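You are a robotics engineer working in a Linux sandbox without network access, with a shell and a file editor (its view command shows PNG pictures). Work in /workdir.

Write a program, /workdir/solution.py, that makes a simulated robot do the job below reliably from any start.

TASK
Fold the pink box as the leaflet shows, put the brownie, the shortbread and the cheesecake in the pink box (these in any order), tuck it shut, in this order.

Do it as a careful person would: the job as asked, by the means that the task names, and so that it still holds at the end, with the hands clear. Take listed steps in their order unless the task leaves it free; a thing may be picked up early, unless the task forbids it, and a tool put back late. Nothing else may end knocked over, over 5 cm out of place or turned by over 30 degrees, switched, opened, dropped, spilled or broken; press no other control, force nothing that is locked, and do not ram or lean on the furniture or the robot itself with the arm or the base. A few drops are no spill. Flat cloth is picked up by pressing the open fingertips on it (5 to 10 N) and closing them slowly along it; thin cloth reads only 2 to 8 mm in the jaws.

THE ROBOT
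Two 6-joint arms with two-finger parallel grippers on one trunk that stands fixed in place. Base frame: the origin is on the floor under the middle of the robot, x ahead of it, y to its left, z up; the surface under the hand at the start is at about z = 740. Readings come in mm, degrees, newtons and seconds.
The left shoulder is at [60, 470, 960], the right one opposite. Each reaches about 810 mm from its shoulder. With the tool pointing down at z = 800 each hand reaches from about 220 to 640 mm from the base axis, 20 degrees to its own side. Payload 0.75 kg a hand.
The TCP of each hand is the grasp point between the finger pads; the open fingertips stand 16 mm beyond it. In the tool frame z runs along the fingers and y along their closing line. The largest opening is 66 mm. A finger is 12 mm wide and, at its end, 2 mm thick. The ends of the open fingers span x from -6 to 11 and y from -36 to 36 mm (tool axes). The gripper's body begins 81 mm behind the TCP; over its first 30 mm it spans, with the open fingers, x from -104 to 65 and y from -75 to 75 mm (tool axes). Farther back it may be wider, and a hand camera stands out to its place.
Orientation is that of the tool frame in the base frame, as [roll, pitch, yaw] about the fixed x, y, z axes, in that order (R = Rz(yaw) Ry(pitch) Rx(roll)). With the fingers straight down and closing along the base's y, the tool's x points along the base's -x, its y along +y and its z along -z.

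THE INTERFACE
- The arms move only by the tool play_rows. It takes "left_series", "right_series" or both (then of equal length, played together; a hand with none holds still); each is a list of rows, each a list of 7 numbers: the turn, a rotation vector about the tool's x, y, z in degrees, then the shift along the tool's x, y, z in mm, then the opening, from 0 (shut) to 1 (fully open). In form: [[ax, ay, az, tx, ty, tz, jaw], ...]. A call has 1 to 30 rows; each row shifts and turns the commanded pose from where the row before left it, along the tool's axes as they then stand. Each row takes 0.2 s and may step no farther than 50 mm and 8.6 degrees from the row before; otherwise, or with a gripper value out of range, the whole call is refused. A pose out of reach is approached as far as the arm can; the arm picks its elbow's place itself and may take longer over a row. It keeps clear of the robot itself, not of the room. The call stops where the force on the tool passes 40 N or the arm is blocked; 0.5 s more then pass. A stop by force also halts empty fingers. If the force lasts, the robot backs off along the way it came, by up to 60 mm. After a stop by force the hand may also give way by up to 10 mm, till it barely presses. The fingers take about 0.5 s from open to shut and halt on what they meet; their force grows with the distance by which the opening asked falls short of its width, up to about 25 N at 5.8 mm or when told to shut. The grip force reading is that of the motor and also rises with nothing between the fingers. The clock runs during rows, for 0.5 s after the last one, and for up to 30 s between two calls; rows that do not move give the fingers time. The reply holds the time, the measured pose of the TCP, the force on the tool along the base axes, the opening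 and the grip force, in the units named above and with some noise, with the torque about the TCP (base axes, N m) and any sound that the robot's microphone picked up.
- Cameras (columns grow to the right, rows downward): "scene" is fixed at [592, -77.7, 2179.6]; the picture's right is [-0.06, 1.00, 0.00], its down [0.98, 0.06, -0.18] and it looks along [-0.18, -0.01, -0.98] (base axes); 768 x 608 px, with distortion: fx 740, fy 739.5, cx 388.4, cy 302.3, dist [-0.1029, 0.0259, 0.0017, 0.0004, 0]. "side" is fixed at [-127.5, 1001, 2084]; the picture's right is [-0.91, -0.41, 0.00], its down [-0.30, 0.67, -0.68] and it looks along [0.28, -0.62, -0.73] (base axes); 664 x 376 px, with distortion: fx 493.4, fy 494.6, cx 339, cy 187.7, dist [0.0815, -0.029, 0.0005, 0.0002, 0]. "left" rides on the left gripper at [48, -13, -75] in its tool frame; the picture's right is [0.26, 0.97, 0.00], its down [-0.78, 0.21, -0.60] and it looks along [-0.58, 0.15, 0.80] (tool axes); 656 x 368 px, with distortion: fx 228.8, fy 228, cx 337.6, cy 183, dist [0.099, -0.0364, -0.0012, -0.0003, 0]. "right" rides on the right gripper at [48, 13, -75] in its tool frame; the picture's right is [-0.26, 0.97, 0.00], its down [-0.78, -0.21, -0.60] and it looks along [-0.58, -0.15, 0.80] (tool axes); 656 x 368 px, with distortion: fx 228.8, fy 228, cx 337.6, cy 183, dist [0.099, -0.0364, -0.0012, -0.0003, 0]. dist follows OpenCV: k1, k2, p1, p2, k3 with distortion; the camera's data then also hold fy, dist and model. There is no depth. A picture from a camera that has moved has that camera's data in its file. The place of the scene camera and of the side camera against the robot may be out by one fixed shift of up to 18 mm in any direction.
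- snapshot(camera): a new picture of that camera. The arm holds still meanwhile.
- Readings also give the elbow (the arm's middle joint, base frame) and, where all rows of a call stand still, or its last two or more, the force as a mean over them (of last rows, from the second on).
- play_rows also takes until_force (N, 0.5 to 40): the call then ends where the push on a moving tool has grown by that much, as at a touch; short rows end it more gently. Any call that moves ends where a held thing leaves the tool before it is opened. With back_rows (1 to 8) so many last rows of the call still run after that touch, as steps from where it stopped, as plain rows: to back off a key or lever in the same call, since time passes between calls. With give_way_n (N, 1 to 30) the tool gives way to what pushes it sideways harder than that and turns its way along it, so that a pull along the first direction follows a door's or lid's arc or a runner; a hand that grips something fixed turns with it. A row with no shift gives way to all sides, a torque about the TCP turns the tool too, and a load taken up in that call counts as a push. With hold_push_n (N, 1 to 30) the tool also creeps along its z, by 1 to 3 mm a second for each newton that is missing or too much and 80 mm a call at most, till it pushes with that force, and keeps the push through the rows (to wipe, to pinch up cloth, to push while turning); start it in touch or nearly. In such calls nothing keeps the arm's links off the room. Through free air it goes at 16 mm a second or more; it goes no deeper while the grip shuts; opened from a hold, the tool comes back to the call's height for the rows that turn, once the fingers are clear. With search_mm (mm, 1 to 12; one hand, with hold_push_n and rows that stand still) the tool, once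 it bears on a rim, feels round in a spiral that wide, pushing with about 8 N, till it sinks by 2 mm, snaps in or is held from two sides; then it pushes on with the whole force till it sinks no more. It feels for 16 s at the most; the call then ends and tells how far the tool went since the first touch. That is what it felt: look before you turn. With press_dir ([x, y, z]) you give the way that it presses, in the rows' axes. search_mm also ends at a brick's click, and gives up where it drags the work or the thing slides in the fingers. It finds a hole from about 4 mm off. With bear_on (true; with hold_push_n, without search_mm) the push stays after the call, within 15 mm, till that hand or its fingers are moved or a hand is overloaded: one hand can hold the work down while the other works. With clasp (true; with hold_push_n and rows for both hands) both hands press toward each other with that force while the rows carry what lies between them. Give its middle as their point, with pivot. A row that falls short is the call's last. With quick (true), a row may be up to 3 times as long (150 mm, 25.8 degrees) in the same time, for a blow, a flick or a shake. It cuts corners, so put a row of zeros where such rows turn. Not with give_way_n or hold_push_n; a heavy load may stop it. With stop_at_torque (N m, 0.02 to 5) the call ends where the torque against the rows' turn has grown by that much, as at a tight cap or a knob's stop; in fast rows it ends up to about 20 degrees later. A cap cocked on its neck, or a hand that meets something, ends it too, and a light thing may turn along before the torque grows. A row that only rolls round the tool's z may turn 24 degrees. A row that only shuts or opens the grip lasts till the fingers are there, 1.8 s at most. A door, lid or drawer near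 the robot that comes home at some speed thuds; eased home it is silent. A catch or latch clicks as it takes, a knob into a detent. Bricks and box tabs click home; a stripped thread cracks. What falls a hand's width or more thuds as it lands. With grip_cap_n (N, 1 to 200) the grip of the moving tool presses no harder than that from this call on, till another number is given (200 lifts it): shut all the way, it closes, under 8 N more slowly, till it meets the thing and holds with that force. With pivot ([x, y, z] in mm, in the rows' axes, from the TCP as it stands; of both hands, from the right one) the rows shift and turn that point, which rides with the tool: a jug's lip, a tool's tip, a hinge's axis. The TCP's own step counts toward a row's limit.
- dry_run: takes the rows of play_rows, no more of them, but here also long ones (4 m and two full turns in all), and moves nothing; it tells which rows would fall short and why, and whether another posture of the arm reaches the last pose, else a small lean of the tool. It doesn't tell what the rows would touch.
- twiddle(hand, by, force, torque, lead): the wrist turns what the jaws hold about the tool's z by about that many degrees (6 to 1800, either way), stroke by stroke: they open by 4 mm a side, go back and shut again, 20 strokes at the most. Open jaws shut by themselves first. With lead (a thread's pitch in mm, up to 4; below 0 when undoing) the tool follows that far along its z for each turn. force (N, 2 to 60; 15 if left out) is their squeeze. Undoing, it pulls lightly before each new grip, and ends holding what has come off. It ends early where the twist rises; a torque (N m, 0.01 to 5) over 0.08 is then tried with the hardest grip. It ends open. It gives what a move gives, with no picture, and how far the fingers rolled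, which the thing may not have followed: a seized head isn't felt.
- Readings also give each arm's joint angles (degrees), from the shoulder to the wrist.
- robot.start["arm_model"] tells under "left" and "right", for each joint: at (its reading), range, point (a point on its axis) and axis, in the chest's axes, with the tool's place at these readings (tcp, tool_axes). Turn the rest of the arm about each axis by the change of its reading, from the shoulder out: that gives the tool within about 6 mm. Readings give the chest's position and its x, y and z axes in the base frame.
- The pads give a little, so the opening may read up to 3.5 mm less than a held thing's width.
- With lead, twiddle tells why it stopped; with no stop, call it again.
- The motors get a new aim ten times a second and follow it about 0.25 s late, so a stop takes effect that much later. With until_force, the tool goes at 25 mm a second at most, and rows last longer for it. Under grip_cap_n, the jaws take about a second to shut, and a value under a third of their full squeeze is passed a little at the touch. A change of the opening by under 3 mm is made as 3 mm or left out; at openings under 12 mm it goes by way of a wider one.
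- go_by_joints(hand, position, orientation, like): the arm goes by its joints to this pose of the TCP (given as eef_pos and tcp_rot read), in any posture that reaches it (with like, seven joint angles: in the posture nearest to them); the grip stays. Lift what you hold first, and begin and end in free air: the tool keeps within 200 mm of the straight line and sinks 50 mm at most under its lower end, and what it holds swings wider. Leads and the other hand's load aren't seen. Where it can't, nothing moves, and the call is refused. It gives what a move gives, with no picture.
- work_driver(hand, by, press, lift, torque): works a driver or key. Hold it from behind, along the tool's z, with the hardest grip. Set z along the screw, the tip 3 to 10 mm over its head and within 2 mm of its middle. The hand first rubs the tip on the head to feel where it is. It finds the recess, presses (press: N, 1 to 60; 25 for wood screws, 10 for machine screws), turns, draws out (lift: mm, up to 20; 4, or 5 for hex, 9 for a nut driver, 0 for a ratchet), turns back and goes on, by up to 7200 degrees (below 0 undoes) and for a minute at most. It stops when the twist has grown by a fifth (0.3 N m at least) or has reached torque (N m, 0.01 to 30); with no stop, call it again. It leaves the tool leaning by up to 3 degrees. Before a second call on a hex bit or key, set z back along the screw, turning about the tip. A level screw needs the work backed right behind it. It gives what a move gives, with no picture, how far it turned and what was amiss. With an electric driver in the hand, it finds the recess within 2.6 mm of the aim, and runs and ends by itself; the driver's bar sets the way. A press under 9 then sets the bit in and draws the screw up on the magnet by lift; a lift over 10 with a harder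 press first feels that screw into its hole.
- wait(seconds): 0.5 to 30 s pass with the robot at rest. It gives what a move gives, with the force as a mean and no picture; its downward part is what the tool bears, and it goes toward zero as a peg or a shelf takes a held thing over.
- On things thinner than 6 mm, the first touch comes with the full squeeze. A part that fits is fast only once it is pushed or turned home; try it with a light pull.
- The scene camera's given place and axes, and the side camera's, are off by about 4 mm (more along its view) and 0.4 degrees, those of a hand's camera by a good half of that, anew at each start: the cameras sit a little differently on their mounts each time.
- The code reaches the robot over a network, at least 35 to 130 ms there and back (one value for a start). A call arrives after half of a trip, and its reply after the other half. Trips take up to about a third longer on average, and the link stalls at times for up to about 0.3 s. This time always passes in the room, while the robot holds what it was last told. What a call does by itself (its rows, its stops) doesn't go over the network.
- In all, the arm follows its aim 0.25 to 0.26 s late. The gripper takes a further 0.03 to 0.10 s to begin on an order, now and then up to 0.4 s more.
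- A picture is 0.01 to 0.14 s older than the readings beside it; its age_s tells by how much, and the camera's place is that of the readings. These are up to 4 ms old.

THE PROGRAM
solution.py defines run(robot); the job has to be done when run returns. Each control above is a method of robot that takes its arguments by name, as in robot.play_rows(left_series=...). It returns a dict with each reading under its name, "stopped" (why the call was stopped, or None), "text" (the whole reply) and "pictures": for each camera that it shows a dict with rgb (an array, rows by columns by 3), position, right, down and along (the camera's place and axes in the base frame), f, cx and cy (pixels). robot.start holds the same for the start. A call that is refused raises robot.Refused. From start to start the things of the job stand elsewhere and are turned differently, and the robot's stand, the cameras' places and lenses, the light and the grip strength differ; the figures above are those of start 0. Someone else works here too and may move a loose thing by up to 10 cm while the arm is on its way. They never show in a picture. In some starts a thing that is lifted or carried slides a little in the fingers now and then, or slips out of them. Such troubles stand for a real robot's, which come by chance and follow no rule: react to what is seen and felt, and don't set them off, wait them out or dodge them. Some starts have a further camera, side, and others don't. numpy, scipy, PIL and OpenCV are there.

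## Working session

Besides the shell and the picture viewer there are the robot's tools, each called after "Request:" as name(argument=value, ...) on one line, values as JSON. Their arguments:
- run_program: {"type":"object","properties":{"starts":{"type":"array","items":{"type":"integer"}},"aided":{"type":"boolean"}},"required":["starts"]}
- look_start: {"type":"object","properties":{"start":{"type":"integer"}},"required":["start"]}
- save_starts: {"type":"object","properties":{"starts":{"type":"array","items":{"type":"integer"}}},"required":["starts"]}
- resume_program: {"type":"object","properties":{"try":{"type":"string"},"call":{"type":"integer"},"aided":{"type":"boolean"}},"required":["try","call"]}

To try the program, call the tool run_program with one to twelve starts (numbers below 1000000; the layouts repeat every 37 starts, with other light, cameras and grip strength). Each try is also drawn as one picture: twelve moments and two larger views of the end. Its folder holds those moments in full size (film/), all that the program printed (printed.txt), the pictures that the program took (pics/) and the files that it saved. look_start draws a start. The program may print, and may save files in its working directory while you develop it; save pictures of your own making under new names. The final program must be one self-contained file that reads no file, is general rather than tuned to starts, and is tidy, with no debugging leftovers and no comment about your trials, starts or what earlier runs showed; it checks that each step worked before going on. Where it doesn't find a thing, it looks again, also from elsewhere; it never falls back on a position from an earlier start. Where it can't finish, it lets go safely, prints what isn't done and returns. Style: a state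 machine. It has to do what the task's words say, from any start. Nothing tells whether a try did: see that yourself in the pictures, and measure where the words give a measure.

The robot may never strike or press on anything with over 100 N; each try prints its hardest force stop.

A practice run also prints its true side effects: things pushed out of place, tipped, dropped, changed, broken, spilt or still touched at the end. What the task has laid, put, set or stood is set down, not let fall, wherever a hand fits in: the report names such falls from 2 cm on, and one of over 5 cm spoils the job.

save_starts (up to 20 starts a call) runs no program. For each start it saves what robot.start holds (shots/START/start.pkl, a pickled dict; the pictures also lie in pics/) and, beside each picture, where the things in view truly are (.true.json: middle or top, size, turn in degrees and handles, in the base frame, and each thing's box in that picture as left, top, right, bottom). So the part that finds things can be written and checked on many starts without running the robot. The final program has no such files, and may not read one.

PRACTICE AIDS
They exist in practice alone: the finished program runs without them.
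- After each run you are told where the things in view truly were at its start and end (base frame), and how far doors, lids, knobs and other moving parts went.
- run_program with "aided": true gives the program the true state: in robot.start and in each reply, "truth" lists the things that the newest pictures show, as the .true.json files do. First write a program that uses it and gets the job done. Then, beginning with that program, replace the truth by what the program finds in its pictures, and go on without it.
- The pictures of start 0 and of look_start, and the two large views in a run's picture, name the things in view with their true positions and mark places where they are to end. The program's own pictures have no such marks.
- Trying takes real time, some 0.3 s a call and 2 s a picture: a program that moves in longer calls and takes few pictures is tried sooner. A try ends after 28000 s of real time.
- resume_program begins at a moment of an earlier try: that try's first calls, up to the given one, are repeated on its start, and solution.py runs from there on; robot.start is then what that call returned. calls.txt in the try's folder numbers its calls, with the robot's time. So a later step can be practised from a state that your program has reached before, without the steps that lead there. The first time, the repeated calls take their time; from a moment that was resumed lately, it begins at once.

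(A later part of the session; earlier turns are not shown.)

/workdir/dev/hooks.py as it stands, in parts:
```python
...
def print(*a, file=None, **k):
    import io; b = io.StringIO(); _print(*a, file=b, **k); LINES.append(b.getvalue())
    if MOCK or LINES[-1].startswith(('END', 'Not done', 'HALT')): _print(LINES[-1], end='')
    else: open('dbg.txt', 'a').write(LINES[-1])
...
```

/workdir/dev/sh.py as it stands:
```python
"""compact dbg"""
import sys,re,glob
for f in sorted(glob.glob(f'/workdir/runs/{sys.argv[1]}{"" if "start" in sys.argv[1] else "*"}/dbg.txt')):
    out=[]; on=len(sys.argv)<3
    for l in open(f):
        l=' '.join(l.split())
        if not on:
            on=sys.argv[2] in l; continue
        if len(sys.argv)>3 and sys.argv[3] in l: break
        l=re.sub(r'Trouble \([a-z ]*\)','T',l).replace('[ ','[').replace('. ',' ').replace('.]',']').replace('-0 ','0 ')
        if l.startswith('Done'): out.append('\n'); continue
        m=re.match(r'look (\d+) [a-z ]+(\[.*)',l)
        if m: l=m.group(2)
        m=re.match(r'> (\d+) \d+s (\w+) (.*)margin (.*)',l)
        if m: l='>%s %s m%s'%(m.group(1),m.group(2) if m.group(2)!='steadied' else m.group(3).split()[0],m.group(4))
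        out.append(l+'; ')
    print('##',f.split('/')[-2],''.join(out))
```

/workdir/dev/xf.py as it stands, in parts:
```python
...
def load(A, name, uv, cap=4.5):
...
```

Request:
run_program(starts=[17,24,10,26,31,4,19,30], aided=true)

```text
start 17: the program ran to its end; ended at 2929 s after 1180 calls; force stops 0; side effects: cheesecake broken; picture: runs/086_start17/film.png
truly, at the start (base frame, mm): pink box middle [436.0, -129.0, 741.0], turned 143.0 degrees; brownie middle [329.0, 134.0, 751.0], turned -77.0 degrees; pink box inside top [435.0, -131.0, 743.0], turned 143.0 degrees; shortbread middle [440.0, 207.0, 749.0], turned -77.0 degrees; cheesecake middle [616.0, 141.0, 751.0], turned -109.0 degrees; pink box right front ear middle [416.0, 39.0, 741.0], turned to -0.0 degrees (shut 90.0, open 0.0); pink box inner wall middle [544.0, 14.0, 741.0], turned to -0.0 degrees (shut 90.0, open 0.0); pink box wall top middle [527.0, -8.0, 741.0], turned to -0.0 degrees (shut 90.0, open 0.0); pink box right side middle [342.0, -59.0, 741.0], turned to 0.0 degrees (shut 90.0, open 0.0); pink box front wall middle [509.0, -32.0, 741.0], turned to -0.0 degrees (shut 90.0, open 0.0); pink box right back ear middle [269.0, -157.0, 741.0], turned to 0.0 degrees (shut 90.0, open 0.0); pink box back wall middle [363.0, -227.0, 741.0], turned to -0.0 degrees (shut 90.0, open 0.0); pink box right lid wing middle [205.0, -260.0, 741.0], turned to 0.0 degrees (shut 90.0, open 0.0); pink box lid middle [293.0, -321.0, 741.0], turned to 0.0 degrees (shut 90.0, open 0.0); pink box left front ear middle [603.0, -102.0, 741.0], turned to -0.0 degrees (shut 90.0, open 0.0); pink box left side middle [530.0, -200.0, 741.0], turned to 0.0 degrees (shut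 90.0, open 0.0)
truly, at the end (base frame, mm): pink box middle [370.0, 24.0, 741.0], turned 179.0 degrees; brownie middle [362.0, -5.0, 754.0], turned -2.0 degrees; pink box inside top [370.0, 23.0, 743.0], turned 179.0 degrees; shortbread middle [334.0, 61.0, 752.0], turned -2.0 degrees; cheesecake middle [410.0, 59.0, 754.0], turned -1.0 degrees; pink box wall top middle [372.0, 118.0, 793.0], turned to 78.8 degrees (shut 90.0, open 0.0); pink box right front ear middle [309.0, 119.0, 767.0], turned to 89.6 degrees (shut 90.0, open 0.0); pink box front wall middle [372.0, 121.0, 767.0], turned to 89.6 degrees (shut 90.0, open 0.0); pink box inner wall middle [372.0, 114.0, 769.0], turned to 100.3 degrees (shut 90.0, open 0.0); pink box lid flap middle [372.0, 109.0, 772.0], turned to 87.5 degrees (shut 90.0, open 0.0)
truly, parts that move: pink box right front ear turns from 90 (shut) to 0 (open) degrees: -0 at the start, -4.5 to 137 on the way, 89.6 at the end; pink box inner wall turns from 90 (shut) to 0 (open) degrees: -0 at the start, -0 to 128.5 on the way, 100.3 at the end; pink box wall top turns from 90 (shut) to 0 (open) degrees: -0 at the start, -0 to 80.5 on the way, 78.8 at the end; pink box right side turns from 90 (shut) to 0 (open) degrees: 0 at the start, 0 to 137.7 on the way, 89.2 at the end; pink box front wall turns from 90 (shut) to 0 (open) degrees: -0 at the start, -0.2 to 90.5 on the way, 89.6 at the end; pink box right back ear turns from 90 (shut) to 0 (open) degrees: 0 at the start, -4.6 to 153.7 on the way, 89.3 at the end; pink box back wall turns from 90 (shut) to 0 (open) degrees: -0 at the start, -1 to 90.5 on the way, 86.8 at the end; pink box right lid wing turns from 90 (shut) to 0 (open) degrees: 0 at the start, 0 to 159.2 on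 the way, 94.8 at the end
END None troubles 2 visits 1 1 3 4 5 4 3 2 2 2 5 4 6 3 5 3 2 3 3 2 3 4 calls 1180 sim 2929 real 1611 cpu 154

start 24: the program ran to its end; ended at 2959 s after 1227 calls; force stops 0; side effects: none; picture: runs/086_start24/film.png
truly, at the start (base frame, mm): pink box middle [457.0, -237.0, 741.0], turned -144.0 degrees; brownie middle [321.0, 41.0, 751.0], turned 72.0 degrees; pink box inside top [458.0, -239.0, 743.0], turned -144.0 degrees; shortbread middle [521.0, 11.0, 749.0], turned 103.0 degrees; cheesecake middle [510.0, 158.0, 751.0], turned -140.0 degrees; pink box right side middle [362.0, -307.0, 741.0], turned to 0.0 degrees (shut 90.0, open 0.0); pink box front wall middle [384.0, -139.0, 741.0], turned to -0.0 degrees (shut 90.0, open 0.0); pink box right front ear middle [290.0, -208.0, 741.0], turned to -0.0 degrees (shut 90.0, open 0.0); pink box wall top middle [367.0, -116.0, 741.0], turned to -0.0 degrees (shut 90.0, open 0.0); pink box inner wall middle [350.0, -93.0, 741.0], turned to 0.0 degrees (shut 90.0, open 0.0); pink box back wall middle [529.0, -336.0, 741.0], turned to -0.0 degrees (shut 90.0, open 0.0); pink box right back ear middle [435.0, -405.0, 741.0], turned to 0.0 degrees (shut 90.0, open 0.0); pink box left side middle [551.0, -168.0, 741.0], turned to 0.0 degrees (shut 90.0, open 0.0); pink box left front ear middle [478.0, -69.0, 741.0], turned to -0.0 degrees (shut 90.0, open 0.0); pink box left back ear middle [623.0, -266.0, 741.0], turned to 0.0 degrees (shut 90.0, open 0.0); pink box lid middle [599.0, -430.0, 741.0], turned to 0.0 degrees (shut 90.0, open 0.0)
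truly, at the end (base frame, mm): pink box middle [369.0, 14.0, 741.0], turned 179.0 degrees; brownie middle [362.0, -16.0, 754.0], turned 179.0 degrees; pink box inside top [369.0, 12.0, 743.0], turned 179.0 degrees; shortbread middle [331.0, 50.0, 752.0], turned 179.0 degrees; cheesecake middle [409.0, 46.0, 754.0], turned -1.0 degrees; brass vane wheel middle [624.0, 580.0, 805.0], turned -90.0 degrees; steel bell bracket middle [509.0, 700.0, 779.0], turned -90.0 degrees; pink box wall top middle [371.0, 107.0, 793.0], turned to 78.5 degrees (shut 90.0, open 0.0); chime parts board middle [586.0, 635.0, 786.0], turned -90.0 degrees; pink box right front ear middle [308.0, 109.0, 767.0], turned to 89.6 degrees (shut 90.0, open 0.0); pink box front wall middle [371.0, 111.0, 767.0], turned to 89.6 degrees (shut 90.0, open 0.0); pink box inner wall middle [371.0, 104.0, 769.0], turned to 100.5 degrees (shut 90.0, open 0.0); pink box lid flap middle [371.0, 100.0, 769.0], turned to 89.3 degrees (shut 90.0, open 0.0)
truly, parts that move: pink box right side turns from 90 (shut) to 0 (open) degrees: 0 at the start, 0 to 137.1 on the way, 89.3 at the end; pink box front wall turns from 90 (shut) to 0 (open) degrees: -0 at the start, -0.2 to 91.2 on the way, 89.6 at the end; pink box right front ear turns from 90 (shut) to 0 (open) degrees: -0 at the start, -3.6 to 137.5 on the way, 89.6 at the end; pink box wall top turns from 90 (shut) to 0 (open) degrees: -0 at the start, -0 to 79.7 on the way, 78.5 at the end; pink box inner wall turns from 90 (shut) to 0 (open) degrees: 0 at the start, 0 to 124.9 on the way, 100.5 at the end; pink box back wall turns from 90 (shut) to 0 (open) degrees: -0 at the start, -1.1 to 90.5 on the way, 90 at the end; pink box right back ear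 turns from 90 (shut) to 0 (open) degrees: 0 at the start, -3.7 to 153.8 on the way, 89.6 at the end; pink box left side turns from 90 (shut) to 0 (open) degrees: 0 at the start, 0 to 137.7 on the way, 89.3 at the end
END None troubles 0 visits 1 1 4 6 5 4 3 2 2 4 4 3 6 3 5 3 2 3 3 2 2 4 calls 1227 sim 2959 real 1576 cpu 113

start 10: the program ran to its end; ended at 2906 s after 1200 calls; force stops 0; side effects: none; picture: runs/086_start10/film.png
truly, at the start (base frame, mm): pink box middle [344.0, -248.0, 741.0], turned -160.0 degrees; brownie middle [332.0, 63.0, 751.0], turned -30.0 degrees; pink box inside top [345.0, -249.0, 743.0], turned -160.0 degrees; shortbread middle [451.0, 130.0, 749.0], turned 28.0 degrees; cheesecake middle [503.0, -15.0, 751.0], turned -1.0 degrees; pink box left side middle [455.0, -208.0, 741.0], turned to 0.0 degrees (shut 90.0, open 0.0); pink box front wall middle [303.0, -133.0, 741.0], turned to -0.0 degrees (shut 90.0, open 0.0); pink box left front ear middle [413.0, -93.0, 741.0], turned to -0.0 degrees (shut 90.0, open 0.0); pink box wall top middle [294.0, -105.0, 741.0], turned to -0.0 degrees (shut 90.0, open 0.0); pink box inner wall middle [284.0, -79.0, 741.0], turned to 0.0 degrees (shut 90.0, open 0.0); pink box right side middle [234.0, -287.0, 741.0], turned to 0.0 degrees (shut 90.0, open 0.0); pink box back wall middle [385.0, -363.0, 741.0], turned to -0.0 degrees (shut 90.0, open 0.0); pink box right front ear middle [193.0, -172.0, 741.0], turned to -0.0 degrees (shut 90.0, open 0.0); pink box left back ear middle [495.0, -323.0, 741.0], turned to 0.0 degrees (shut 90.0, open 0.0); pink box right back ear middle [275.0, -402.0, 741.0], turned to 0.0 degrees (shut 90.0, open 0.0); box leaflet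 middle [676.0, -323.0, 873.0], turned -93.0 degrees
truly, at the end (base frame, mm): pink box middle [370.0, 15.0, 741.0], turned 178.0 degrees; brownie middle [362.0, -20.0, 754.0], turned -2.0 degrees; pink box inside top [370.0, 13.0, 743.0], turned 178.0 degrees; shortbread middle [333.0, 50.0, 752.0], turned 179.0 degrees; cheesecake middle [411.0, 46.0, 754.0], turned 178.0 degrees; brass vane wheel middle [574.0, 580.0, 805.0], turned -90.0 degrees; steel bell bracket middle [459.0, 700.0, 779.0], turned -90.0 degrees; chime parts board middle [536.0, 635.0, 786.0], turned -90.0 degrees; pink box wall top middle [372.0, 108.0, 793.0], turned to 81.2 degrees (shut 90.0, open 0.0); pink box right front ear middle [310.0, 110.0, 767.0], turned to 89.6 degrees (shut 90.0, open 0.0); pink box front wall middle [372.0, 111.0, 767.0], turned to 89.5 degrees (shut 90.0, open 0.0)
truly, parts that move: pink box left side turns from 90 (shut) to 0 (open) degrees: 0 at the start, 0 to 137.2 on the way, 89.4 at the end; pink box front wall turns from 90 (shut) to 0 (open) degrees: -0 at the start, -0.2 to 90.6 on the way, 89.5 at the end; pink box left front ear turns from 90 (shut) to 0 (open) degrees: -0 at the start, -3.9 to 141.1 on the way, 89.6 at the end; pink box wall top turns from 90 (shut) to 0 (open) degrees: -0 at the start, -0 to 82.5 on the way, 81.2 at the end; pink box inner wall turns from 90 (shut) to 0 (open) degrees: 0 at the start, -0.1 to 126 on the way, 97.9 at the end; pink box right side turns from 90 (shut) to 0 (open) degrees: 0 at the start, 0 to 137.8 on the way, 89.4 at the end; pink box back wall turns from 90 (shut) to 0 (open) degrees: -0 at the start, -1.3 to 90.5 on the way, 87.2 at the end; pink box right front ear turns from 90 (shut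) to 0 (open) degrees: -0 at the start, -4.6 to 137.2 on the way, 89.6 at the end
END None troubles 2 visits 1 1 5 6 7 5 3 2 2 2 4 3 5 3 5 3 2 3 3 2 2 5 calls 1200 sim 2906 real 1578 cpu 155

start 26: the program ran to its end; ended at 2677 s after 1111 calls; force stops 0; side effects: none; picture: runs/086_start26/film.png
truly, at the start (base frame, mm): pink box middle [472.0, -159.0, 741.0], turned 155.0 degrees; brownie middle [412.0, 64.0, 751.0], turned -141.0 degrees; pink box inside top [471.0, -160.0, 743.0], turned 155.0 degrees; shortbread middle [429.0, 194.0, 749.0], turned -169.0 degrees; cheesecake middle [283.0, 24.0, 751.0], turned 68.0 degrees; pink box right back ear middle [314.0, -219.0, 741.0], turned to 0.0 degrees (shut 90.0, open 0.0); pink box right side middle [366.0, -108.0, 741.0], turned to 0.0 degrees (shut 90.0, open 0.0); pink box right front ear middle [418.0, 2.0, 741.0], turned to -0.0 degrees (shut 90.0, open 0.0); pink box back wall middle [419.0, -269.0, 741.0], turned to -0.0 degrees (shut 90.0, open 0.0); pink box right lid wing middle [271.0, -332.0, 741.0], turned to 0.0 degrees (shut 90.0, open 0.0); pink box lid middle [369.0, -375.0, 741.0], turned to 0.0 degrees (shut 90.0, open 0.0); pink box inner wall middle [549.0, 4.0, 741.0], turned to 0.0 degrees (shut 90.0, open 0.0); pink box wall top middle [537.0, -22.0, 741.0], turned to -0.0 degrees (shut 90.0, open 0.0); pink box front wall middle [524.0, -48.0, 741.0], turned to -0.0 degrees (shut 90.0, open 0.0); pink box left back ear middle [525.0, -319.0, 741.0], turned to 0.0 degrees (shut 90.0, open 0.0); pink box left side middle [578.0, -209.0, 741.0], turned to 0.0 degrees (shut 90.0, open 0.0)
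truly, at the end (base frame, mm): pink box middle [366.0, 25.0, 741.0], turned 179.0 degrees; brownie middle [359.0, -4.0, 754.0], turned -91.0 degrees; pink box inside top [366.0, 24.0, 743.0], turned 179.0 degrees; shortbread middle [327.0, 60.0, 752.0], turned -1.0 degrees; cheesecake middle [408.0, 56.0, 754.0], turned 179.0 degrees; brass vane wheel middle [624.0, 630.0, 805.0], turned -90.0 degrees; steel bell bracket middle [509.0, 750.0, 779.0], turned -90.0 degrees; pink box wall top middle [368.0, 119.0, 793.0], turned to 80.2 degrees (shut 90.0, open 0.0); pink box right front ear middle [305.0, 120.0, 767.0], turned to 89.6 degrees (shut 90.0, open 0.0); pink box front wall middle [368.0, 122.0, 767.0], turned to 89.5 degrees (shut 90.0, open 0.0)
truly, parts that move: pink box right back ear turns from 90 (shut) to 0 (open) degrees: 0 at the start, -0.8 to 151.2 on the way, 89.6 at the end; pink box right side turns from 90 (shut) to 0 (open) degrees: 0 at the start, 0 to 134.6 on the way, 89.2 at the end; pink box right front ear turns from 90 (shut) to 0 (open) degrees: -0 at the start, -0.7 to 137.4 on the way, 89.6 at the end; pink box back wall turns from 90 (shut) to 0 (open) degrees: -0 at the start, -1.5 to 90.5 on the way, 89.6 at the end; pink box right lid wing turns from 90 (shut) to 0 (open) degrees: 0 at the start, 0 to 155.9 on the way, 92.8 at the end; pink box lid turns from 90 (shut) to 0 (open) degrees: 0 at the start, -1.5 to 90.1 on the way, 90.1 at the end; pink box inner wall turns from 90 (shut) to 0 (open) degrees: 0 at the start, 0 to 123.8 on the way, 98.9 at the end; pink box wall top turns from 90 (shut) to 0 (open) degrees: -0 at the start, -0 to 81.4 on the way, 80.2 at the end
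END None troubles 0 visits 1 1 3 4 4 4 3 2 2 2 5 3 6 3 5 3 2 3 3 2 2 4 calls 1111 sim 2677 real 1496 cpu 150

start 31: the program ran to its end; ended at 2636 s after 1059 calls; force stops 0; side effects: none; picture: runs/086_start31/film.png
truly, at the start (base frame, mm): pink box middle [366.0, -135.0, 741.0], turned 146.0 degrees; brownie middle [333.0, 163.0, 751.0], turned -108.0 degrees; pink box inside top [365.0, -136.0, 743.0], turned 146.0 degrees; shortbread middle [327.0, 234.0, 749.0], turned 176.0 degrees; cheesecake middle [452.0, 332.0, 751.0], turned -147.0 degrees; pink box right side middle [269.0, -69.0, 741.0], turned to 0.0 degrees (shut 90.0, open 0.0); pink box right front ear middle [338.0, 32.0, 741.0], turned to -0.0 degrees (shut 90.0, open 0.0); pink box right back ear middle [201.0, -170.0, 741.0], turned to 0.0 degrees (shut 90.0, open 0.0); pink box front wall middle [434.0, -34.0, 741.0], turned to -0.0 degrees (shut 90.0, open 0.0); pink box wall top middle [451.0, -10.0, 741.0], turned to -0.0 degrees (shut 90.0, open 0.0); pink box back wall middle [298.0, -236.0, 741.0], turned to -0.0 degrees (shut 90.0, open 0.0); pink box inner wall middle [467.0, 14.0, 741.0], turned to 0.0 degrees (shut 90.0, open 0.0); pink box left side middle [463.0, -200.0, 741.0], turned to -0.0 degrees (shut 90.0, open 0.0); pink box left front ear middle [532.0, -99.0, 741.0], turned to -0.0 degrees (shut 90.0, open 0.0); pink box right lid wing middle [141.0, -276.0, 741.0], turned to 0.0 degrees (shut 90.0, open 0.0); pink box left back ear middle [395.0, -301.0, 741.0], turned to 0.0 degrees (shut 90.0, open 0.0)
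truly, at the end (base frame, mm): pink box middle [366.0, 18.0, 741.0], turned 179.0 degrees; brownie middle [360.0, -12.0, 754.0], turned -1.0 degrees; pink box inside top [366.0, 17.0, 743.0], turned 179.0 degrees; shortbread middle [331.0, 53.0, 752.0], turned 179.0 degrees; pink box wall top middle [368.0, 112.0, 793.0], turned to 80.2 degrees (shut 90.0, open 0.0); pink box right front ear middle [306.0, 113.0, 767.0], turned to 89.6 degrees (shut 90.0, open 0.0)
truly, parts that move: pink box right side turns from 90 (shut) to 0 (open) degrees: 0 at the start, 0 to 137.9 on the way, 89.2 at the end; pink box right front ear turns from 90 (shut) to 0 (open) degrees: -0 at the start, -4.9 to 139.6 on the way, 89.6 at the end; pink box right back ear turns from 90 (shut) to 0 (open) degrees: 0 at the start, -5.1 to 151.7 on the way, 89.7 at the end; pink box front wall turns from 90 (shut) to 0 (open) degrees: -0 at the start, -0.2 to 91.3 on the way, 89.5 at the end; pink box wall top turns from 90 (shut) to 0 (open) degrees: -0 at the start, -0.2 to 81.4 on the way, 80.2 at the end; pink box back wall turns from 90 (shut) to 0 (open) degrees: -0 at the start, -1.4 to 90.5 on the way, 90 at the end; pink box inner wall turns from 90 (shut) to 0 (open) degrees: 0 at the start, 0 to 124.3 on the way, 98.9 at the end; pink box left side turns from 90 (shut) to 0 (open) degrees: -0 at the start, -0 to 132.6 on the way, 89.2 at the end
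END None troubles 0 visits 1 1 2 4 5 4 3 2 2 2 4 3 5 3 5 3 2 3 3 2 2 5 calls 1059 sim 2636 real 1381 cpu 138

start 4: the program ran to its end; ended at 1986 s after 829 calls; force stops 0; side effects: none; picture: runs/086_start4/film.png
truly, at the start (base frame, mm): pink box middle [390.0, -278.0, 741.0], turned 154.0 degrees; brownie middle [319.0, 41.0, 751.0], turned -158.0 degrees; pink box inside top [390.0, -279.0, 743.0], turned 154.0 degrees; shortbread middle [480.0, -10.0, 749.0], turned -171.0 degrees; cheesecake middle [427.0, 67.0, 751.0], turned 89.0 degrees; pink box back wall middle [336.0, -387.0, 741.0], turned to -0.0 degrees (shut 90.0, open 0.0); pink box right front ear middle [340.0, -116.0, 741.0], turned to -0.0 degrees (shut 90.0, open 0.0); pink box right side middle [285.0, -226.0, 741.0], turned to 0.0 degrees (shut 90.0, open 0.0); pink box left side middle [495.0, -330.0, 741.0], turned to 0.0 degrees (shut 90.0, open 0.0); pink box right back ear middle [231.0, -335.0, 741.0], turned to 0.0 degrees (shut 90.0, open 0.0); pink box left back ear middle [441.0, -439.0, 741.0], turned to 0.0 degrees (shut 90.0, open 0.0); pink box inner wall middle [470.0, -117.0, 741.0], turned to 0.0 degrees (shut 90.0, open 0.0); pink box front wall middle [445.0, -168.0, 741.0], turned to -0.0 degrees (shut 90.0, open 0.0); pink box wall top middle [457.0, -142.0, 741.0], turned to -0.0 degrees (shut 90.0, open 0.0); pink box lid middle [284.0, -492.0, 741.0], turned to 0.0 degrees (shut 90.0, open 0.0); pink box left front ear middle [550.0, -220.0, 741.0], turned to -0.0 degrees (shut 90.0, open 0.0)
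truly, at the end (base frame, mm): pink box middle [349.0, -20.0, 741.0], turned -180.0 degrees; brownie middle [342.0, 288.0, 751.0], turned -131.0 degrees; pink box inside top [349.0, -21.0, 743.0], turned -180.0 degrees; shortbread middle [521.0, 209.0, 749.0], turned -152.0 degrees; cheesecake middle [421.0, 209.0, 751.0], turned 102.0 degrees; pink box left side middle [441.0, -19.0, 767.0], turned to 88.8 degrees (shut 90.0, open 0.0); pink box left back ear middle [413.0, -117.0, 768.0], turned to 81.3 degrees (shut 90.0, open 0.0); pink box left front ear middle [411.0, 74.0, 768.0], turned to 89.6 degrees (shut 90.0, open 0.0); pink box back wall middle [349.0, -142.0, 742.0], turned to 0.0 degrees (shut 90.0, open 0.0); pink box wall top middle [348.0, 74.0, 793.0], turned to 81.0 degrees (shut 90.0, open 0.0); pink box inner wall middle [348.0, 70.0, 768.0], turned to 98.1 degrees (shut 90.0, open 0.0); pink box front wall middle [348.0, 77.0, 767.0], turned to 89.5 degrees (shut 90.0, open 0.0); pink box right back ear middle [285.0, -118.0, 768.0], turned to 79.9 degrees (shut 90.0, open 0.0); pink box right side middle [256.0, -20.0, 767.0], turned to 88.8 degrees (shut 90.0, open 0.0); pink box right front ear middle [285.0, 74.0, 768.0], turned to 89.6 degrees (shut 90.0, open 0.0); pink box left lid wing middle [456.0, -262.0, 747.0], turned to 15.4 degrees (shut 90.0, open 0.0)
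truly, parts that move: pink box back wall turns from 90 (shut) to 0 (open) degrees: -0 at the start, -0.9 to 1.3 on the way, 0 at the end; pink box right front ear turns from 90 (shut) to 0 (open) degrees: -0 at the start, -3.3 to 137.7 on the way, 89.6 at the end; pink box right side turns from 90 (shut) to 0 (open) degrees: 0 at the start, 0 to 136.9 on the way, 88.8 at the end; pink box left side turns from 90 (shut) to 0 (open) degrees: 0 at the start, 0 to 137.2 on the way, 88.8 at the end; pink box right back ear turns from 90 (shut) to 0 (open) degrees: 0 at the start, -3.5 to 138 on the way, 79.9 at the end; pink box left back ear turns from 90 (shut) to 0 (open) degrees: 0 at the start, -4 to 140.1 on the way, 81.3 at the end; pink box inner wall turns from 90 (shut) to 0 (open) degrees: 0 at the start, 0 to 126.8 on the way, 98.1 at the end; pink box front wall turns from 90 (shut) to 0 (open) degrees: -0 at the start, -0.5 to 90.6 on the way, 89.5 at the end
HALT call 829
END raise the far wing troubles 9 visits 1 1 4 4 5 4 3 2 2 2 7 4 13 calls 829 sim 1986 real 961 cpu 49

start 19: the program ran to its end; ended at 2685 s after 1104 calls; force stops 1, the hardest at 40 N; side effects: none; picture: runs/086_start19/film.png
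truly, at the start (base frame, mm): pink box middle [428.0, -98.0, 741.0], turned 160.0 degrees; brownie middle [341.0, 161.0, 751.0], turned -139.0 degrees; pink box inside top [428.0, -99.0, 743.0], turned 160.0 degrees; shortbread middle [436.0, 242.0, 749.0], turned -33.0 degrees; cheesecake middle [550.0, 225.0, 751.0], turned 126.0 degrees; pink box right side middle [318.0, -57.0, 741.0], turned to 0.0 degrees (shut 90.0, open 0.0); pink box right back ear middle [276.0, -171.0, 741.0], turned to 0.0 degrees (shut 90.0, open 0.0); pink box right front ear middle [361.0, 58.0, 741.0], turned to -0.0 degrees (shut 90.0, open 0.0); pink box back wall middle [385.0, -212.0, 741.0], turned to -0.0 degrees (shut 90.0, open 0.0); pink box front wall middle [471.0, 17.0, 741.0], turned to -0.0 degrees (shut 90.0, open 0.0); pink box wall top middle [481.0, 44.0, 741.0], turned to -0.0 degrees (shut 90.0, open 0.0); pink box right lid wing middle [243.0, -288.0, 741.0], turned to 0.0 degrees (shut 90.0, open 0.0); pink box inner wall middle [491.0, 71.0, 741.0], turned to 0.0 degrees (shut 90.0, open 0.0); pink box left side middle [538.0, -139.0, 741.0], turned to 0.0 degrees (shut 90.0, open 0.0); pink box lid middle [345.0, -322.0, 741.0], turned to 0.0 degrees (shut 90.0, open 0.0); pink box left back ear middle [495.0, -253.0, 741.0], turned to 0.0 degrees (shut 90.0, open 0.0)
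truly, at the end (base frame, mm): pink box middle [364.0, 17.0, 741.0], turned 178.0 degrees; brownie middle [356.0, -14.0, 754.0], turned -93.0 degrees; pink box inside top [364.0, 16.0, 743.0], turned 178.0 degrees; shortbread middle [325.0, 54.0, 752.0], turned -3.0 degrees; cheesecake middle [406.0, 52.0, 754.0], turned 177.0 degrees; pink box wall top middle [368.0, 111.0, 793.0], turned to 81.1 degrees (shut 90.0, open 0.0); pink box right front ear middle [305.0, 113.0, 767.0], turned to 89.6 degrees (shut 90.0, open 0.0); pink box front wall middle [368.0, 114.0, 767.0], turned to 89.5 degrees (shut 90.0, open 0.0)
truly, parts that move: pink box right side turns from 90 (shut) to 0 (open) degrees: 0 at the start, 0 to 139 on the way, 89.2 at the end; pink box right back ear turns from 90 (shut) to 0 (open) degrees: 0 at the start, -6.8 to 152.4 on the way, 89.6 at the end; pink box right front ear turns from 90 (shut) to 0 (open) degrees: -0 at the start, -6.6 to 139.4 on the way, 89.6 at the end; pink box back wall turns from 90 (shut) to 0 (open) degrees: -0 at the start, -0.9 to 90.5 on the way, 90 at the end; pink box front wall turns from 90 (shut) to 0 (open) degrees: -0 at the start, -0.2 to 91.1 on the way, 89.5 at the end; pink box wall top turns from 90 (shut) to 0 (open) degrees: -0 at the start, -0.3 to 82.4 on the way, 81.1 at the end; pink box right lid wing turns from 90 (shut) to 0 (open) degrees: 0 at the start, 0 to 151.9 on the way, 90.4 at the end; pink box inner wall turns from 90 (shut) to 0 (open) degrees: 0 at the start, -0.2 to 125.6 on the way, 98 at the end
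END None troubles 1 visits 1 1 2 4 5 4 3 2 2 2 4 3 6 3 5 3 2 3 3 2 2 5 calls 1104 sim 2685 real 1425 cpu 143

start 30: the program ran to its end; ended at 2456 s after 1025 calls; force stops 1, the hardest at 40 N; side effects: none; picture: runs/086_start30/film.png
truly, at the start (base frame, mm): pink box middle [300.0, -71.0, 741.0], turned 179.0 degrees; brownie middle [314.0, 230.0, 751.0], turned 36.0 degrees; pink box inside top [300.0, -73.0, 743.0], turned 179.0 degrees; shortbread middle [481.0, 97.0, 749.0], turned -98.0 degrees; cheesecake middle [551.0, 303.0, 751.0], turned 41.0 degrees; pink box left side middle [417.0, -73.0, 741.0], turned to 0.0 degrees (shut 90.0, open 0.0); pink box back wall middle [299.0, -194.0, 741.0], turned to -0.0 degrees (shut 90.0, open 0.0); pink box inner wall middle [303.0, 108.0, 741.0], turned to 0.0 degrees (shut 90.0, open 0.0); pink box left back ear middle [415.0, -195.0, 741.0], turned to 0.0 degrees (shut 90.0, open 0.0); pink box wall top middle [302.0, 80.0, 741.0], turned to -0.0 degrees (shut 90.0, open 0.0); pink box front wall middle [302.0, 51.0, 741.0], turned to -0.0 degrees (shut 90.0, open 0.0); pink box right side middle [183.0, -70.0, 741.0], turned to 0.0 degrees (shut 90.0, open 0.0); pink box left front ear middle [419.0, 50.0, 741.0], turned to -0.0 degrees (shut 90.0, open 0.0); pink box right back ear middle [182.0, -191.0, 741.0], turned to 0.0 degrees (shut 90.0, open 0.0); pink box lid middle [297.0, -311.0, 741.0], turned to 0.0 degrees (shut 90.0, open 0.0); pink box right front ear middle [185.0, 53.0, 741.0], turned to -0.0 degrees (shut 90.0, open 0.0)
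truly, at the end (base frame, mm): pink box middle [363.0, 20.0, 741.0], turned 180.0 degrees; brownie middle [356.0, -11.0, 754.0], turned 90.0 degrees; pink box inside top [363.0, 19.0, 743.0], turned 180.0 degrees; shortbread middle [324.0, 56.0, 752.0], turned -1.0 degrees; cheesecake middle [403.0, 55.0, 754.0], turned 180.0 degrees; pink box wall top middle [364.0, 114.0, 793.0], turned to 78.9 degrees (shut 90.0, open 0.0); pink box right front ear middle [301.0, 114.0, 767.0], turned to 89.6 degrees (shut 90.0, open 0.0)
truly, parts that move: pink box left side turns from 90 (shut) to 0 (open) degrees: 0 at the start, 0 to 133.4 on the way, 89.1 at the end; pink box back wall turns from 90 (shut) to 0 (open) degrees: -0 at the start, -0.9 to 90.5 on the way, 89.8 at the end; pink box inner wall turns from 90 (shut) to 0 (open) degrees: 0 at the start, -0.1 to 125.4 on the way, 100.2 at the end; pink box left back ear turns from 90 (shut) to 0 (open) degrees: 0 at the start, -0.3 to 149.7 on the way, 89.6 at the end; pink box wall top turns from 90 (shut) to 0 (open) degrees: -0 at the start, -0.1 to 80.2 on the way, 78.9 at the end; pink box front wall turns from 90 (shut) to 0 (open) degrees: -0 at the start, -0.2 to 90.6 on the way, 89.6 at the end; pink box right side turns from 90 (shut) to 0 (open) degrees: 0 at the start, 0 to 137.9 on the way, 89.1 at the end; pink box left front ear turns from 90 (shut) to 0 (open) degrees: -0 at the start, -1.1 to 139.7 on the way, 89.6 at the end
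END None troubles 1 visits 1 1 2 1 5 4 3 2 2 2 4 3 6 3 5 3 2 3 3 2 2 3 calls 1025 sim 2456 real 1312 cpu 96
```

```bash
cd /workdir; ls runs | tail -8; for s in 17 4; do python3 dev/sh.py 086_start$s | cut -c1-1100; done
```

```text
086_start10
086_start17
086_start19
086_start24
086_start26
086_start30
086_start31
086_start4
## 086_start17 
cal [8, 8] [1.2 0.4 0 -3.8 -1.1 -0.8] [1.2 0.4 -0.3 -3.3 -0.7 3 ]; delta [2 2.2 0 ]; 
cake brownie [329.0, 134.0, 751.0] 0 err [0 0.8 1 ]; >46 move_cake m60; sees 52 brownie True 1.72 true [0 -0.8 0 ]; width 44.1 44.1; cake brownie [339.0, 228.0, 751.0] 0 err [0 0.8 1 ]; cake cheesecake [616.0, 141.0, 751.0] 0 err [-2 -0.2 -1 ]; >65 move_cake m13; sees 71 cheesecake True 1.68 true [2 0.2 -0.5]; width 38.6 38.6; cake cheesecake [536.0, 209.0, 751.0] 0 err [0 -0.2 0 ]; 
[438 -127 53]; >91 drag m93; [404 -87 56]; >107 swivel m39; [416 -86 78]; >130 swivel m36; [420 -85 83]; 
[420 -85 83] FS=0; >157 drag m77; [337 -178 84] FS=0; >174 prise m52; [330 -176 83] FS=13; >196 prise m53; [314 -175 83] FS=31; >220 scoop m36; [315 -179 83] FS=81; 
[315 -178 83] NS=0; >242 carry m31; [459 -194 90] NS=0; >256 prise m61; [475 -192 90] NS=23; >274 scoop m22; [471 -191 90] NS=82; 
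[471 -191 90] fbe=-1; >298 carry m21; [382 -223 90] fbe=-1; >312 turn_ear m103; [386 -214 86] fbe=81; 
[387 -214 86] nbe=-1; >332 turn_ear m21; [383 -205 91] nbe=80; 
[383 -205 91] nfe=-1; >353 turn_ear m22; [373 -214 85] nfe=79; 
[373 -214 85] ffe=-1; >376 turn_ear m23; [374 -221 89] ffe=81; 
[374 -221 89] IW=-0; >398 carry m93; [360 -286 90] IW=-0; >413 prise m64; [360 -295 91] IW=4; >437 prise m65; [360 -303 92] IW=23; >458 scoop m37; [354 -303 91] IW=61; 
[354 -303 91] FW=1; >485 carry m16; [446 -92 90] FW=1; >500 lock_front m17; T: the inner wall did not roll over; [439 -93 90] FW=50 RIM=13 IW=77; >540 lock_front m17; !! 580 ['heard: click, click']; [441 -90 90] FW=90 RIM=80 IW=99 FS=89 ffe=90 NS=89 nfe=90; 
[441 -90 90] fw=0; >597 carry m26; [349 -18 89] fw=0; >611 prise m35; [347 -17 89] fw=12; >632 prise m36; [343 -11 86] fw=36; >655 scoop m44; [345 -15 86] fw=81; >671 flatten m39; [343 -16 86] fw=96; 
[343 -16 86] FL=0; >698 prise m49; [346 -1 87] FL=24; >721 scoop m61; [341 -1 88] FL=63; 
[341 -1 88] nw=0; >741 carry m23; [462 -27 90] nw=0; >755 prise m59; [481 -24 91] nw=19; >777 scoop m27; [476 -22 91] nw=81; >797 flatten m43; [478 -22 91] nw=95; 
[478 -22 91] nbe=80; >821 carry m54; [406 -14 90] nbe=80; >838 turn_ear m5; [411 -14 89] nbe=92; 
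[411 -14 89] fbe=80; >868 turn_ear m26; [402 -12 91] fbe=91; 
[402 -12 91] LID=0; >898 lift_lid m30; [403 -12 92] BW=13 LID=-2 ERR [-2.3 -0.1 0 ] BW=-5 q0.92/314; >923 raise_back m61; [404 -14 91] BW=34 LID=-1; 
[404 -14 91]; >955 carry m30; [374 21 90]; cake cheesecake [536.0, 209.0, 751.0] 0 err [0 -0.2 0 ]; >975 move_cake m14; sees 981 cheesecake True 1.55 true [0 0.2 -0.5]; width 33.1 35.1; [374 20 91]; cake cheesecake [411.0, 53.0, 754.0] 0 err [-0.3 -0.5 -1 ]; 
[374 20 91]; cake shortbread [440.0, 207.0, 749.0] 0 err [0 -0.2 1 ]; >1012 move_cake m15; sees 1016 shortbread True 1.47 true [0 0.2 -0.5]; width 34.7 34.7; [374 20 91]; cake shortbread [335.0, 53.0, 752.0] 0 err [-0.5 0 1 ]; 
[374 20 91]; cake brownie [339.0, 228.0, 751.0] 0 err [0 0.8 1 ]; >1044 move_cake m35; sees 1050 brownie False 0.21 true [64 -52.8 0 ]; T: the brownie is no longer there; [374 20 91]; cake brownie [403.0, 176.0, 751.0] 0 err [0 -0.2 1 ]; >1064 move_cake m7; sees 1070 brownie True 1.71 true [0 0.2 0 ]; width 45.6 45.6; [374 20 91]; cake brownie [365.0, -11.0, 754.0] 0 err [-0.3 -0.9 0 ]; 
[374 21 90] FL=62; >1092 bend_lid m49; [374 19 90] BW=51 LID=48 FL=62 nbe=88; >1116 tuck m43; [372 26 89] BW=87 LID=84 FL=91 ERR [1.3 -0.6 0.1] FL=-10 q0.92/171; >1167 press_lid m39; [372 26 89] LID=92 FL=88; 

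## 086_start4 
cal [8, 8] [0.7 -0.2 0.8 -1.4 -1.1 2 ] [0.1 0.3 -0.1 -0.2 1.1 -2.7]; delta [-3.1 0.8 0 ]; 
cake cheesecake [427.0, 67.0, 751.0] 0 err [0.1 -1.8 1 ]; >46 move_cake m51; sees 52 cheesecake True 1.54 true [-0.1 1.8 -0.5]; width 37.7 37.7; cake cheesecake [421.0, 209.0, 751.0] 0 err [1.1 -1.8 0 ]; cake brownie [319.0, 41.0, 751.0] 0 err [1.1 -0.8 0 ]; >66 move_cake m41; sees 70 brownie True 1.63 true [-1.1 0.8 0 ]; width 45.9 45.9; cake brownie [342.0, 288.0, 751.0] 0 err [1.1 -0.8 -1 ]; cake shortbread [480.0, -10.0, 749.0] 0 err [0.1 0.2 -1 ]; >84 move_cake m5; sees 90 shortbread True 1.67 true [-0.1 -0.2 -0.5]; width 35.1 35.1; cake shortbread [521.0, 209.0, 749.0] 0 err [1.1 -0.8 0 ]; 
[387 -277 64]; >106 drag m76; [396 -96 68]; >122 swivel m36; [409 -94 82]; >145 swivel m32; [414 -92 87]; 
[414 -92 87] FS=0; >175 drag m78; [335 -185 88] FS=0; >191 prise m40; [328 -185 87] FS=13; >213 prise m41; [313 -184 86] FS=32; >234 scoop m37; [318 -190 87] FS=81; 
[318 -190 87] NS=0; >255 carry m33; [459 -199 90] NS=0; >268 prise m58; [477 -197 90] NS=21; >291 scoop m22; [477 -196 90] NS=81; 
[477 -196 90] fbe=-1; >313 carry m20; [385 -224 90] fbe=-1; >325 turn_ear m100; [389 -217 87] fbe=82; 
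[389 -217 87] nbe=-1; >345 turn_ear m21; [379 -209 92] nbe=80; 
[379 -209 92] nfe=-1; >366 turn_ear m20; [369 -216 87] nfe=80; 
[369 -216 87] ffe=-1; >389 turn_ear m28; [381 -225 93] ffe=79; 
[381 -225 93] IW=-0; >409 carry m89; [364 -290 90] IW=-0; >422 prise m58; [365 -302 91] IW=18; >445 scoop m38; [367 -342 91] IW=19; >462 carry m108; [362 -293 90] IW=19; >477 scoop m34; [361 -298 90] IW=56; >498 scoop m64; [358 -293 90] IW=71; 
[358 -293 90] FW=1; >522 carry m26; [410 -92 91] FW=1; >538 lock_front m14; T: the inner wall did not roll over; [404 -93 91] FW=51 RIM=17 IW=76 ffe=82; >573 lock_front m3; !! 607 ['heard: click, click']; [403 -89 91] FW=90 RIM=81 IW=98 FS=89 ffe=90 NS=89 nfe=90; 
[403 -88 91] fw=1; >629 carry m26; [350 -20 91] fw=1; >644 prise m28; [346 -18 89] fw=15; >668 scoop m35; T: the far wing slipped out of the pinch; [340 -16 87] fw=15; >686 scoop m20; T: the far wing slipped out of the pinch; [334 -14 85] fw=15; >704 scoop m34; T: the far wing slipped out of the pinch; [327 -12 82] fw=15; >722 scoop m37; T: the far wing slipped out of the pinch; [320 -9 79] fw=15; >739 carry m47; [346 -19 90] fw=15; >754 scoop m33; T: the far wing slipped out of the pinch; [341 -18 88] fw=15; >772 scoop m16; T: the far wing slipped out of the pinch; [334 -16 85] fw=15; >790 scoop m33; T: the far wing slipped out of the pinch; [328 -15 83] fw=15; >805 scoop m41; T: the far wing slipped out of the pinch; [321 -13 80] fw=15; >820 carry m47; 
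```

```bash
cd /workdir && cat > dev/tr.py <<'E'
"""troubles and oddities with the line before"""
import sys,glob,re
for f in sorted(glob.glob(f'/workdir/runs/{sys.argv[1]}*/dbg.txt')):
    L=[' '.join(l.split()) for l in open(f)]; print('##',f.split('/')[-2]); last=look=''
    for l in L:
        if l.startswith('>'): last=l
        if l.startswith('Trouble') or (l.startswith('!!') and 'click' not in l) or 'NOFIT' in l: print('  ',last[:50],'::',re.sub(r'Trouble \([a-z ]*\)','T',l)[:130])
    print('   widths',[l[6:] for l in L if l.startswith('width')])
E
python3 dev/tr.py 086 | grep -v "far wing slipped"; for s in 10 24 19 30 31 26; do python3 dev/sh.py 086_start$s "Done: set the cakes" "Done: lay the" | cut -c1-400;  done
```

```text
## 086_start10
   > 67 135s move_cake left brownie 66.0 [340. 250. 7 :: T: the brownie is no longer there
   > 268 567s scoop 43 140 far side -55 1 0 margin 25 :: T: the far side slipped out of the pinch
   widths ['35.1 35.1', '44.1 43.8', '36.6 36.6', '36.3 36.0', '33.9 33.9', '44.1 44.1']
## 086_start17
   > 500 1163s lock_front margin 17 :: T: the inner wall did not roll over
   > 1044 2628s move_cake left brownie 66.0 [367. -10 :: T: the brownie is no longer there
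   widths ['44.1 44.1', '38.6 38.6', '33.1 35.1', '34.7 34.7', '45.6 45.6']
## 086_start19
   > 729 1724s flatten near wing -240 -1 0 margin 43 :: !! 743 ['stopped in row 4 (right hand): the force on the tool passed its limit at 40 N (the readings are from after the stop); the
   > 729 1724s flatten near wing -240 -1 0 margin 43 :: T: stopped in row 4 (right hand): the force on the tool passed its limit at 40 N (the readings are from after the stop)
   widths ['43.5 43.5', '36.5 36.5', '34.6 34.6', '44.1 43.1']
## 086_start24
   widths ['35.7 35.3', '44.1 44.1', '34.6 34.6', '37.2 37.2', '35.3 35.0', '44.5 44.5']
## 086_start26
   widths ['35.9 35.9', '44.2 44.2', '36.8 36.7', '34.6 34.6', '44.3 44.2']
## 086_start30
   > 175 380s prise near side -55 -1 0 margin 54 :: !! 191 ['stopped in row 4 (right hand): the force on the tool passed its limit at 40 N (the readings are from after the stop); the
   > 175 380s prise near side -55 -1 0 margin 54 :: T: stopped in row 4 (right hand): the force on the tool passed its limit at 40 N (the readings are from after the stop)
   widths ['33.9 33.9', '37.1 37.1', '33.9 33.9', '44.4 44.1']
## 086_start31
   widths ['44.2 44.2', '36.4 36.4', '35.4 35.4', '44.2 44.2']
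## 086_start4
   > 538 1290s lock_front margin 14 :: T: the inner wall did not roll over
   widths ['37.7 37.7', '45.9 45.9', '35.1 35.1']
## 086_start10 [344 -246 110]; >123 drag m86; [339 -95 111]; >137 swivel m46; [335 -100 104]; >160 drag m88; [356 -85 103]; >177 swivel m44; [352 -89 99]; >200 swivel m46; [350 -91 96]; 
## 086_start24 [459 -231 126]; >109 drag m66; [403 -98 129]; >126 swivel m36; [393 -106 119]; >154 swivel m35; [386 -112 109]; >177 swivel m33; [381 -117 102]; >202 swivel m32; [377 -119 99]; 
## 086_start19 [432 -95 69]; >70 drag m78; [403 -88 70]; >85 swivel m39; [410 -87 80]; >111 swivel m37; [416 -86 85]; 
## 086_start30 [302 -71 89]; 
## 086_start31 [372 -134 56]; >74 drag m92; [398 -86 56]; >86 swivel m42; [410 -80 78]; >110 swivel m40; [415 -81 84]; 
## 086_start26 [474 -162 65]; >86 drag m84; [400 -97 68]; >102 swivel m34; [412 -94 83]; >125 swivel m32; [415 -93 86]; 
```

```bash
cd /workdir && cat dev/dy.py; sed -n 975,992p runs/086_start17/calls.txt | cut -c1-200; python3 - <<'E'
import pickle
D=pickle.load(open('/workdir/runs/086_start17/dyn.pkl','rb'))
for lo,hi in ((52,58),(71,78),(981,990),(1016,1024)):
  for d in D:
    if lo<=d['n']<=hi: a=d['arms']['left']; print(d['n'],round(d['t'],1),'gap',round(a['gap'],1),'w',a['w'],'gf',a['gf'],'pos',a['pos'],'F',a['F'])
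  print()
E
```

```text
"""dy.py RUN lo hi arm [panel names...]: the calls in the box's true frame"""
import sys,pickle,numpy as np
G={'__name__':'sol'}; exec(open('/workdir/solution.py').read(),G); globals().update({k:v for k,v in G.items() if k not in('print','__name__')})
run,lo,hi,h=sys.argv[1],int(sys.argv[2]),int(sys.argv[3]),sys.argv[4]; names=sys.argv[5:]
D=pickle.load(open(f'/workdir/runs/{run}/dyn.pkl','rb')); L=[r for r in pickle.load(open(f'/workdir/runs/{run}/log.pkl','rb')) if r['kind']=='look' and r['views'][0]['n']<=lo+1]
import glob; B0=L[-1].get('box1',L[-1].get('box')) if 'box' not in L[-1] else L[-1]['box']; delta=L[-1]['delta']
st=pickle.load(open('/workdir/shots/0/start.pkl','rb')); arms={'l':Arm('left',st),'r':Arm('right',st)}; IS={v:k for k,v in SH.items()}; T={}
for d in D:
    T.update(d['truth'])
    if not lo<=d['n']<=hi: continue
    out='%d %.0fs'%(d['n'],d['t'])
    for k in h:
        arm=arms[k]; a=d['arms'][arm.name]; arm.offset=a['offset']; arm.read({arm.name+'_tcp_rot':a['rot'],arm.name+'_eef_pos':a['pos'],arm.name+'_grip_width':a['w'],arm.name+'_joint angles':[0]*7})
        P=inv(B0)@arm.pose; Gl=inv(B0)@a['goal']; f=apply(P,[[4,a['w']/2,0],[4,-a['w']/2,0]])
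        out+=' %s tips %s %s miss %s w %.1f/%.0f gf %.0f F %s/%s'%(k,f[0],f[1],(P-Gl)[:3,3],a['w'],a['gap'],a['gf'],(B0[:3,:3].T@a['F']).round().astype(int),(B0[:3,:3].T@np.array(a['force'],float)).round().astype(int))
    if 'pink box' in T:
        B,A=true_state(T,{n:0 for n in TN},d['truth']); B=frame(delta*(1,1,0))@B
        out+=' | box %s '%place_of(inv(B0)@B).round().astype(int)+' '.join('%s=%.0f%s'%(n,A[IS[n]],'' if 'pink box '+TN[IS[n]] in d['truth'] else '?') for n in names)
    print(' '.join(out.split()).replace('[ ','['))
975 2454.1 s snapshot
976 2459.4 s play_rows
977 2460.5 s play_rows
978 2461.5 s play_rows
979 2462.5 s play_rows
980 2463.5 s play_rows
981 2463.6 s snapshot
982 2465.8 s play_rows
983 2470.5 s play_rows
984 2472.1 s play_rows
985 2473.9 s play_rows
986 2480.5 s play_rows
987 2487.2 s play_rows
988 2492.2 s play_rows
989 2493.2 s play_rows
990 2494.2 s play_rows
991 2495.3 s play_rows
992 2497.6 s play_rows
53 111.1 gap 66.0 w 65.9 gf 0.1 pos [334.1, 138.7, 763.8] F [0.3, 0.8, 1.3]
54 116.4 gap 43.0 w 44.5 gf 2.5 pos [333.9, 139.3, 762.4] F [1.1, -0.7, 2.2]
55 118.0 gap 33.0 w 44.1 gf 2.3 pos [333.9, 139.3, 762.3] F [1.2, -0.1, 3.3]
56 120.4 gap 33.0 w 44.1 gf 2.0 pos [342.5, 231.5, 790.6] F [1.0, -0.9, 0.7]
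57 122.6 gap 33.0 w 44.1 gf 2.8 pos [343.3, 232.9, 763.4] F [-0.4, -0.4, 1.0]
58 124.2 gap 58.0 w 58.1 gf 0.0 pos [343.0, 233.1, 763.1] F [-1.3, 0.7, 1.5]

72 148.3 gap 66.0 w 65.9 gf 0.1 pos [614.0, 150.6, 774.1] F [1.6, 0.1, 1.6]
73 153.3 gap 35.0 w 38.6 gf 2.4 pos [614.3, 150.5, 770.2] F [3.3, -1.5, 3.3]
74 154.9 gap 25.0 w 38.6 gf 2.9 pos [614.4, 150.5, 770.1] F [1.9, -0.9, 2.6]
75 159.3 gap 25.0 w 38.6 gf 2.4 pos [533.5, 219.9, 792.3] F [3.7, -2.7, -2.1]
76 160.3 gap 25.0 w 38.6 gf 2.7 pos [533.2, 219.7, 792.4] F [-3.5, 2.1, -1.1]
77 161.3 gap 25.0 w 38.6 gf 2.8 pos [534.3, 219.2, 794.7] F [-5.0, 2.9, 0.5]
78 162.3 gap 25.0 w 38.6 gf 2.5 pos [536.5, 218.9, 794.7] F [-6.4, 2.7, 0.4]

982 2465.8 gap 58.0 w 58.1 gf 0.1 pos [536.9, 215.8, 762.3] F [-3.1, 2.0, 2.2]
983 2470.5 gap 35.0 w 34.3 gf 0.8 pos [536.5, 215.8, 760.4] F [1.7, -1.4, -0.1]
984 2472.1 gap 35.0 w 32.8 gf 15.3 pos [535.7, 216.2, 759.6] F [3.0, -2.5, -0.8]
985 2473.9 gap 25.0 w 33.1 gf 4.4 pos [535.3, 216.8, 759.4] F [3.9, -2.7, 2.6]
986 2480.5 gap 25.0 w 32.8 gf 4.2 pos [497.2, 153.7, 835.6] F [0.8, -2.2, -2.4]
987 2487.2 gap 25.0 w 35.1 gf 1.4 pos [448.1, 92.1, 838.7] F [2.0, -1.0, -1.1]
988 2492.2 gap 25.0 w 35.1 gf 2.0 pos [409.5, 59.3, 796.9] F [0.8, -0.7, 0.8]
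989 2493.2 gap 25.0 w 35.1 gf 1.7 pos [407.7, 58.4, 794.8] F [-4.9, 4.3, 0.2]
990 2494.2 gap 25.0 w 35.1 gf 2.0 pos [406.9, 57.8, 793.3] F [-4.9, 7.1, -0.9]

1017 2553.2 gap 56.0 w 56.9 gf 0.0 pos [440.2, 213.7, 764.3] F [1.3, -0.5, 1.6]
1018 2558.8 gap 33.0 w 34.7 gf 3.0 pos [437.8, 215.6, 762.4] F [-1.7, 2.9, 1.9]
1019 2560.4 gap 23.0 w 34.7 gf 3.0 pos [437.8, 215.6, 762.4] F [-3.0, 1.5, 2.6]
1020 2567.0 gap 23.0 w 34.7 gf 3.1 pos [413.2, 159.1, 834.1] F [-1.8, 1.5, -0.4]
1021 2573.6 gap 23.0 w 34.7 gf 3.1 pos [374.2, 105.9, 834.6] F [-4.2, 5.2, -0.2]
1022 2580.2 gap 23.0 w 34.7 gf 3.4 pos [328.9, 56.6, 834.3] F [-4.5, 6.8, 0.0]
1023 2581.4 gap 23.0 w 34.7 gf 3.0 pos [329.9, 55.5, 795.2] F [1.5, -1.2, 1.4]
1024 2583.7 gap 23.0 w 34.7 gf 2.7 pos [329.7, 56.1, 767.0] F [0.0, 0.4, 1.6]
```

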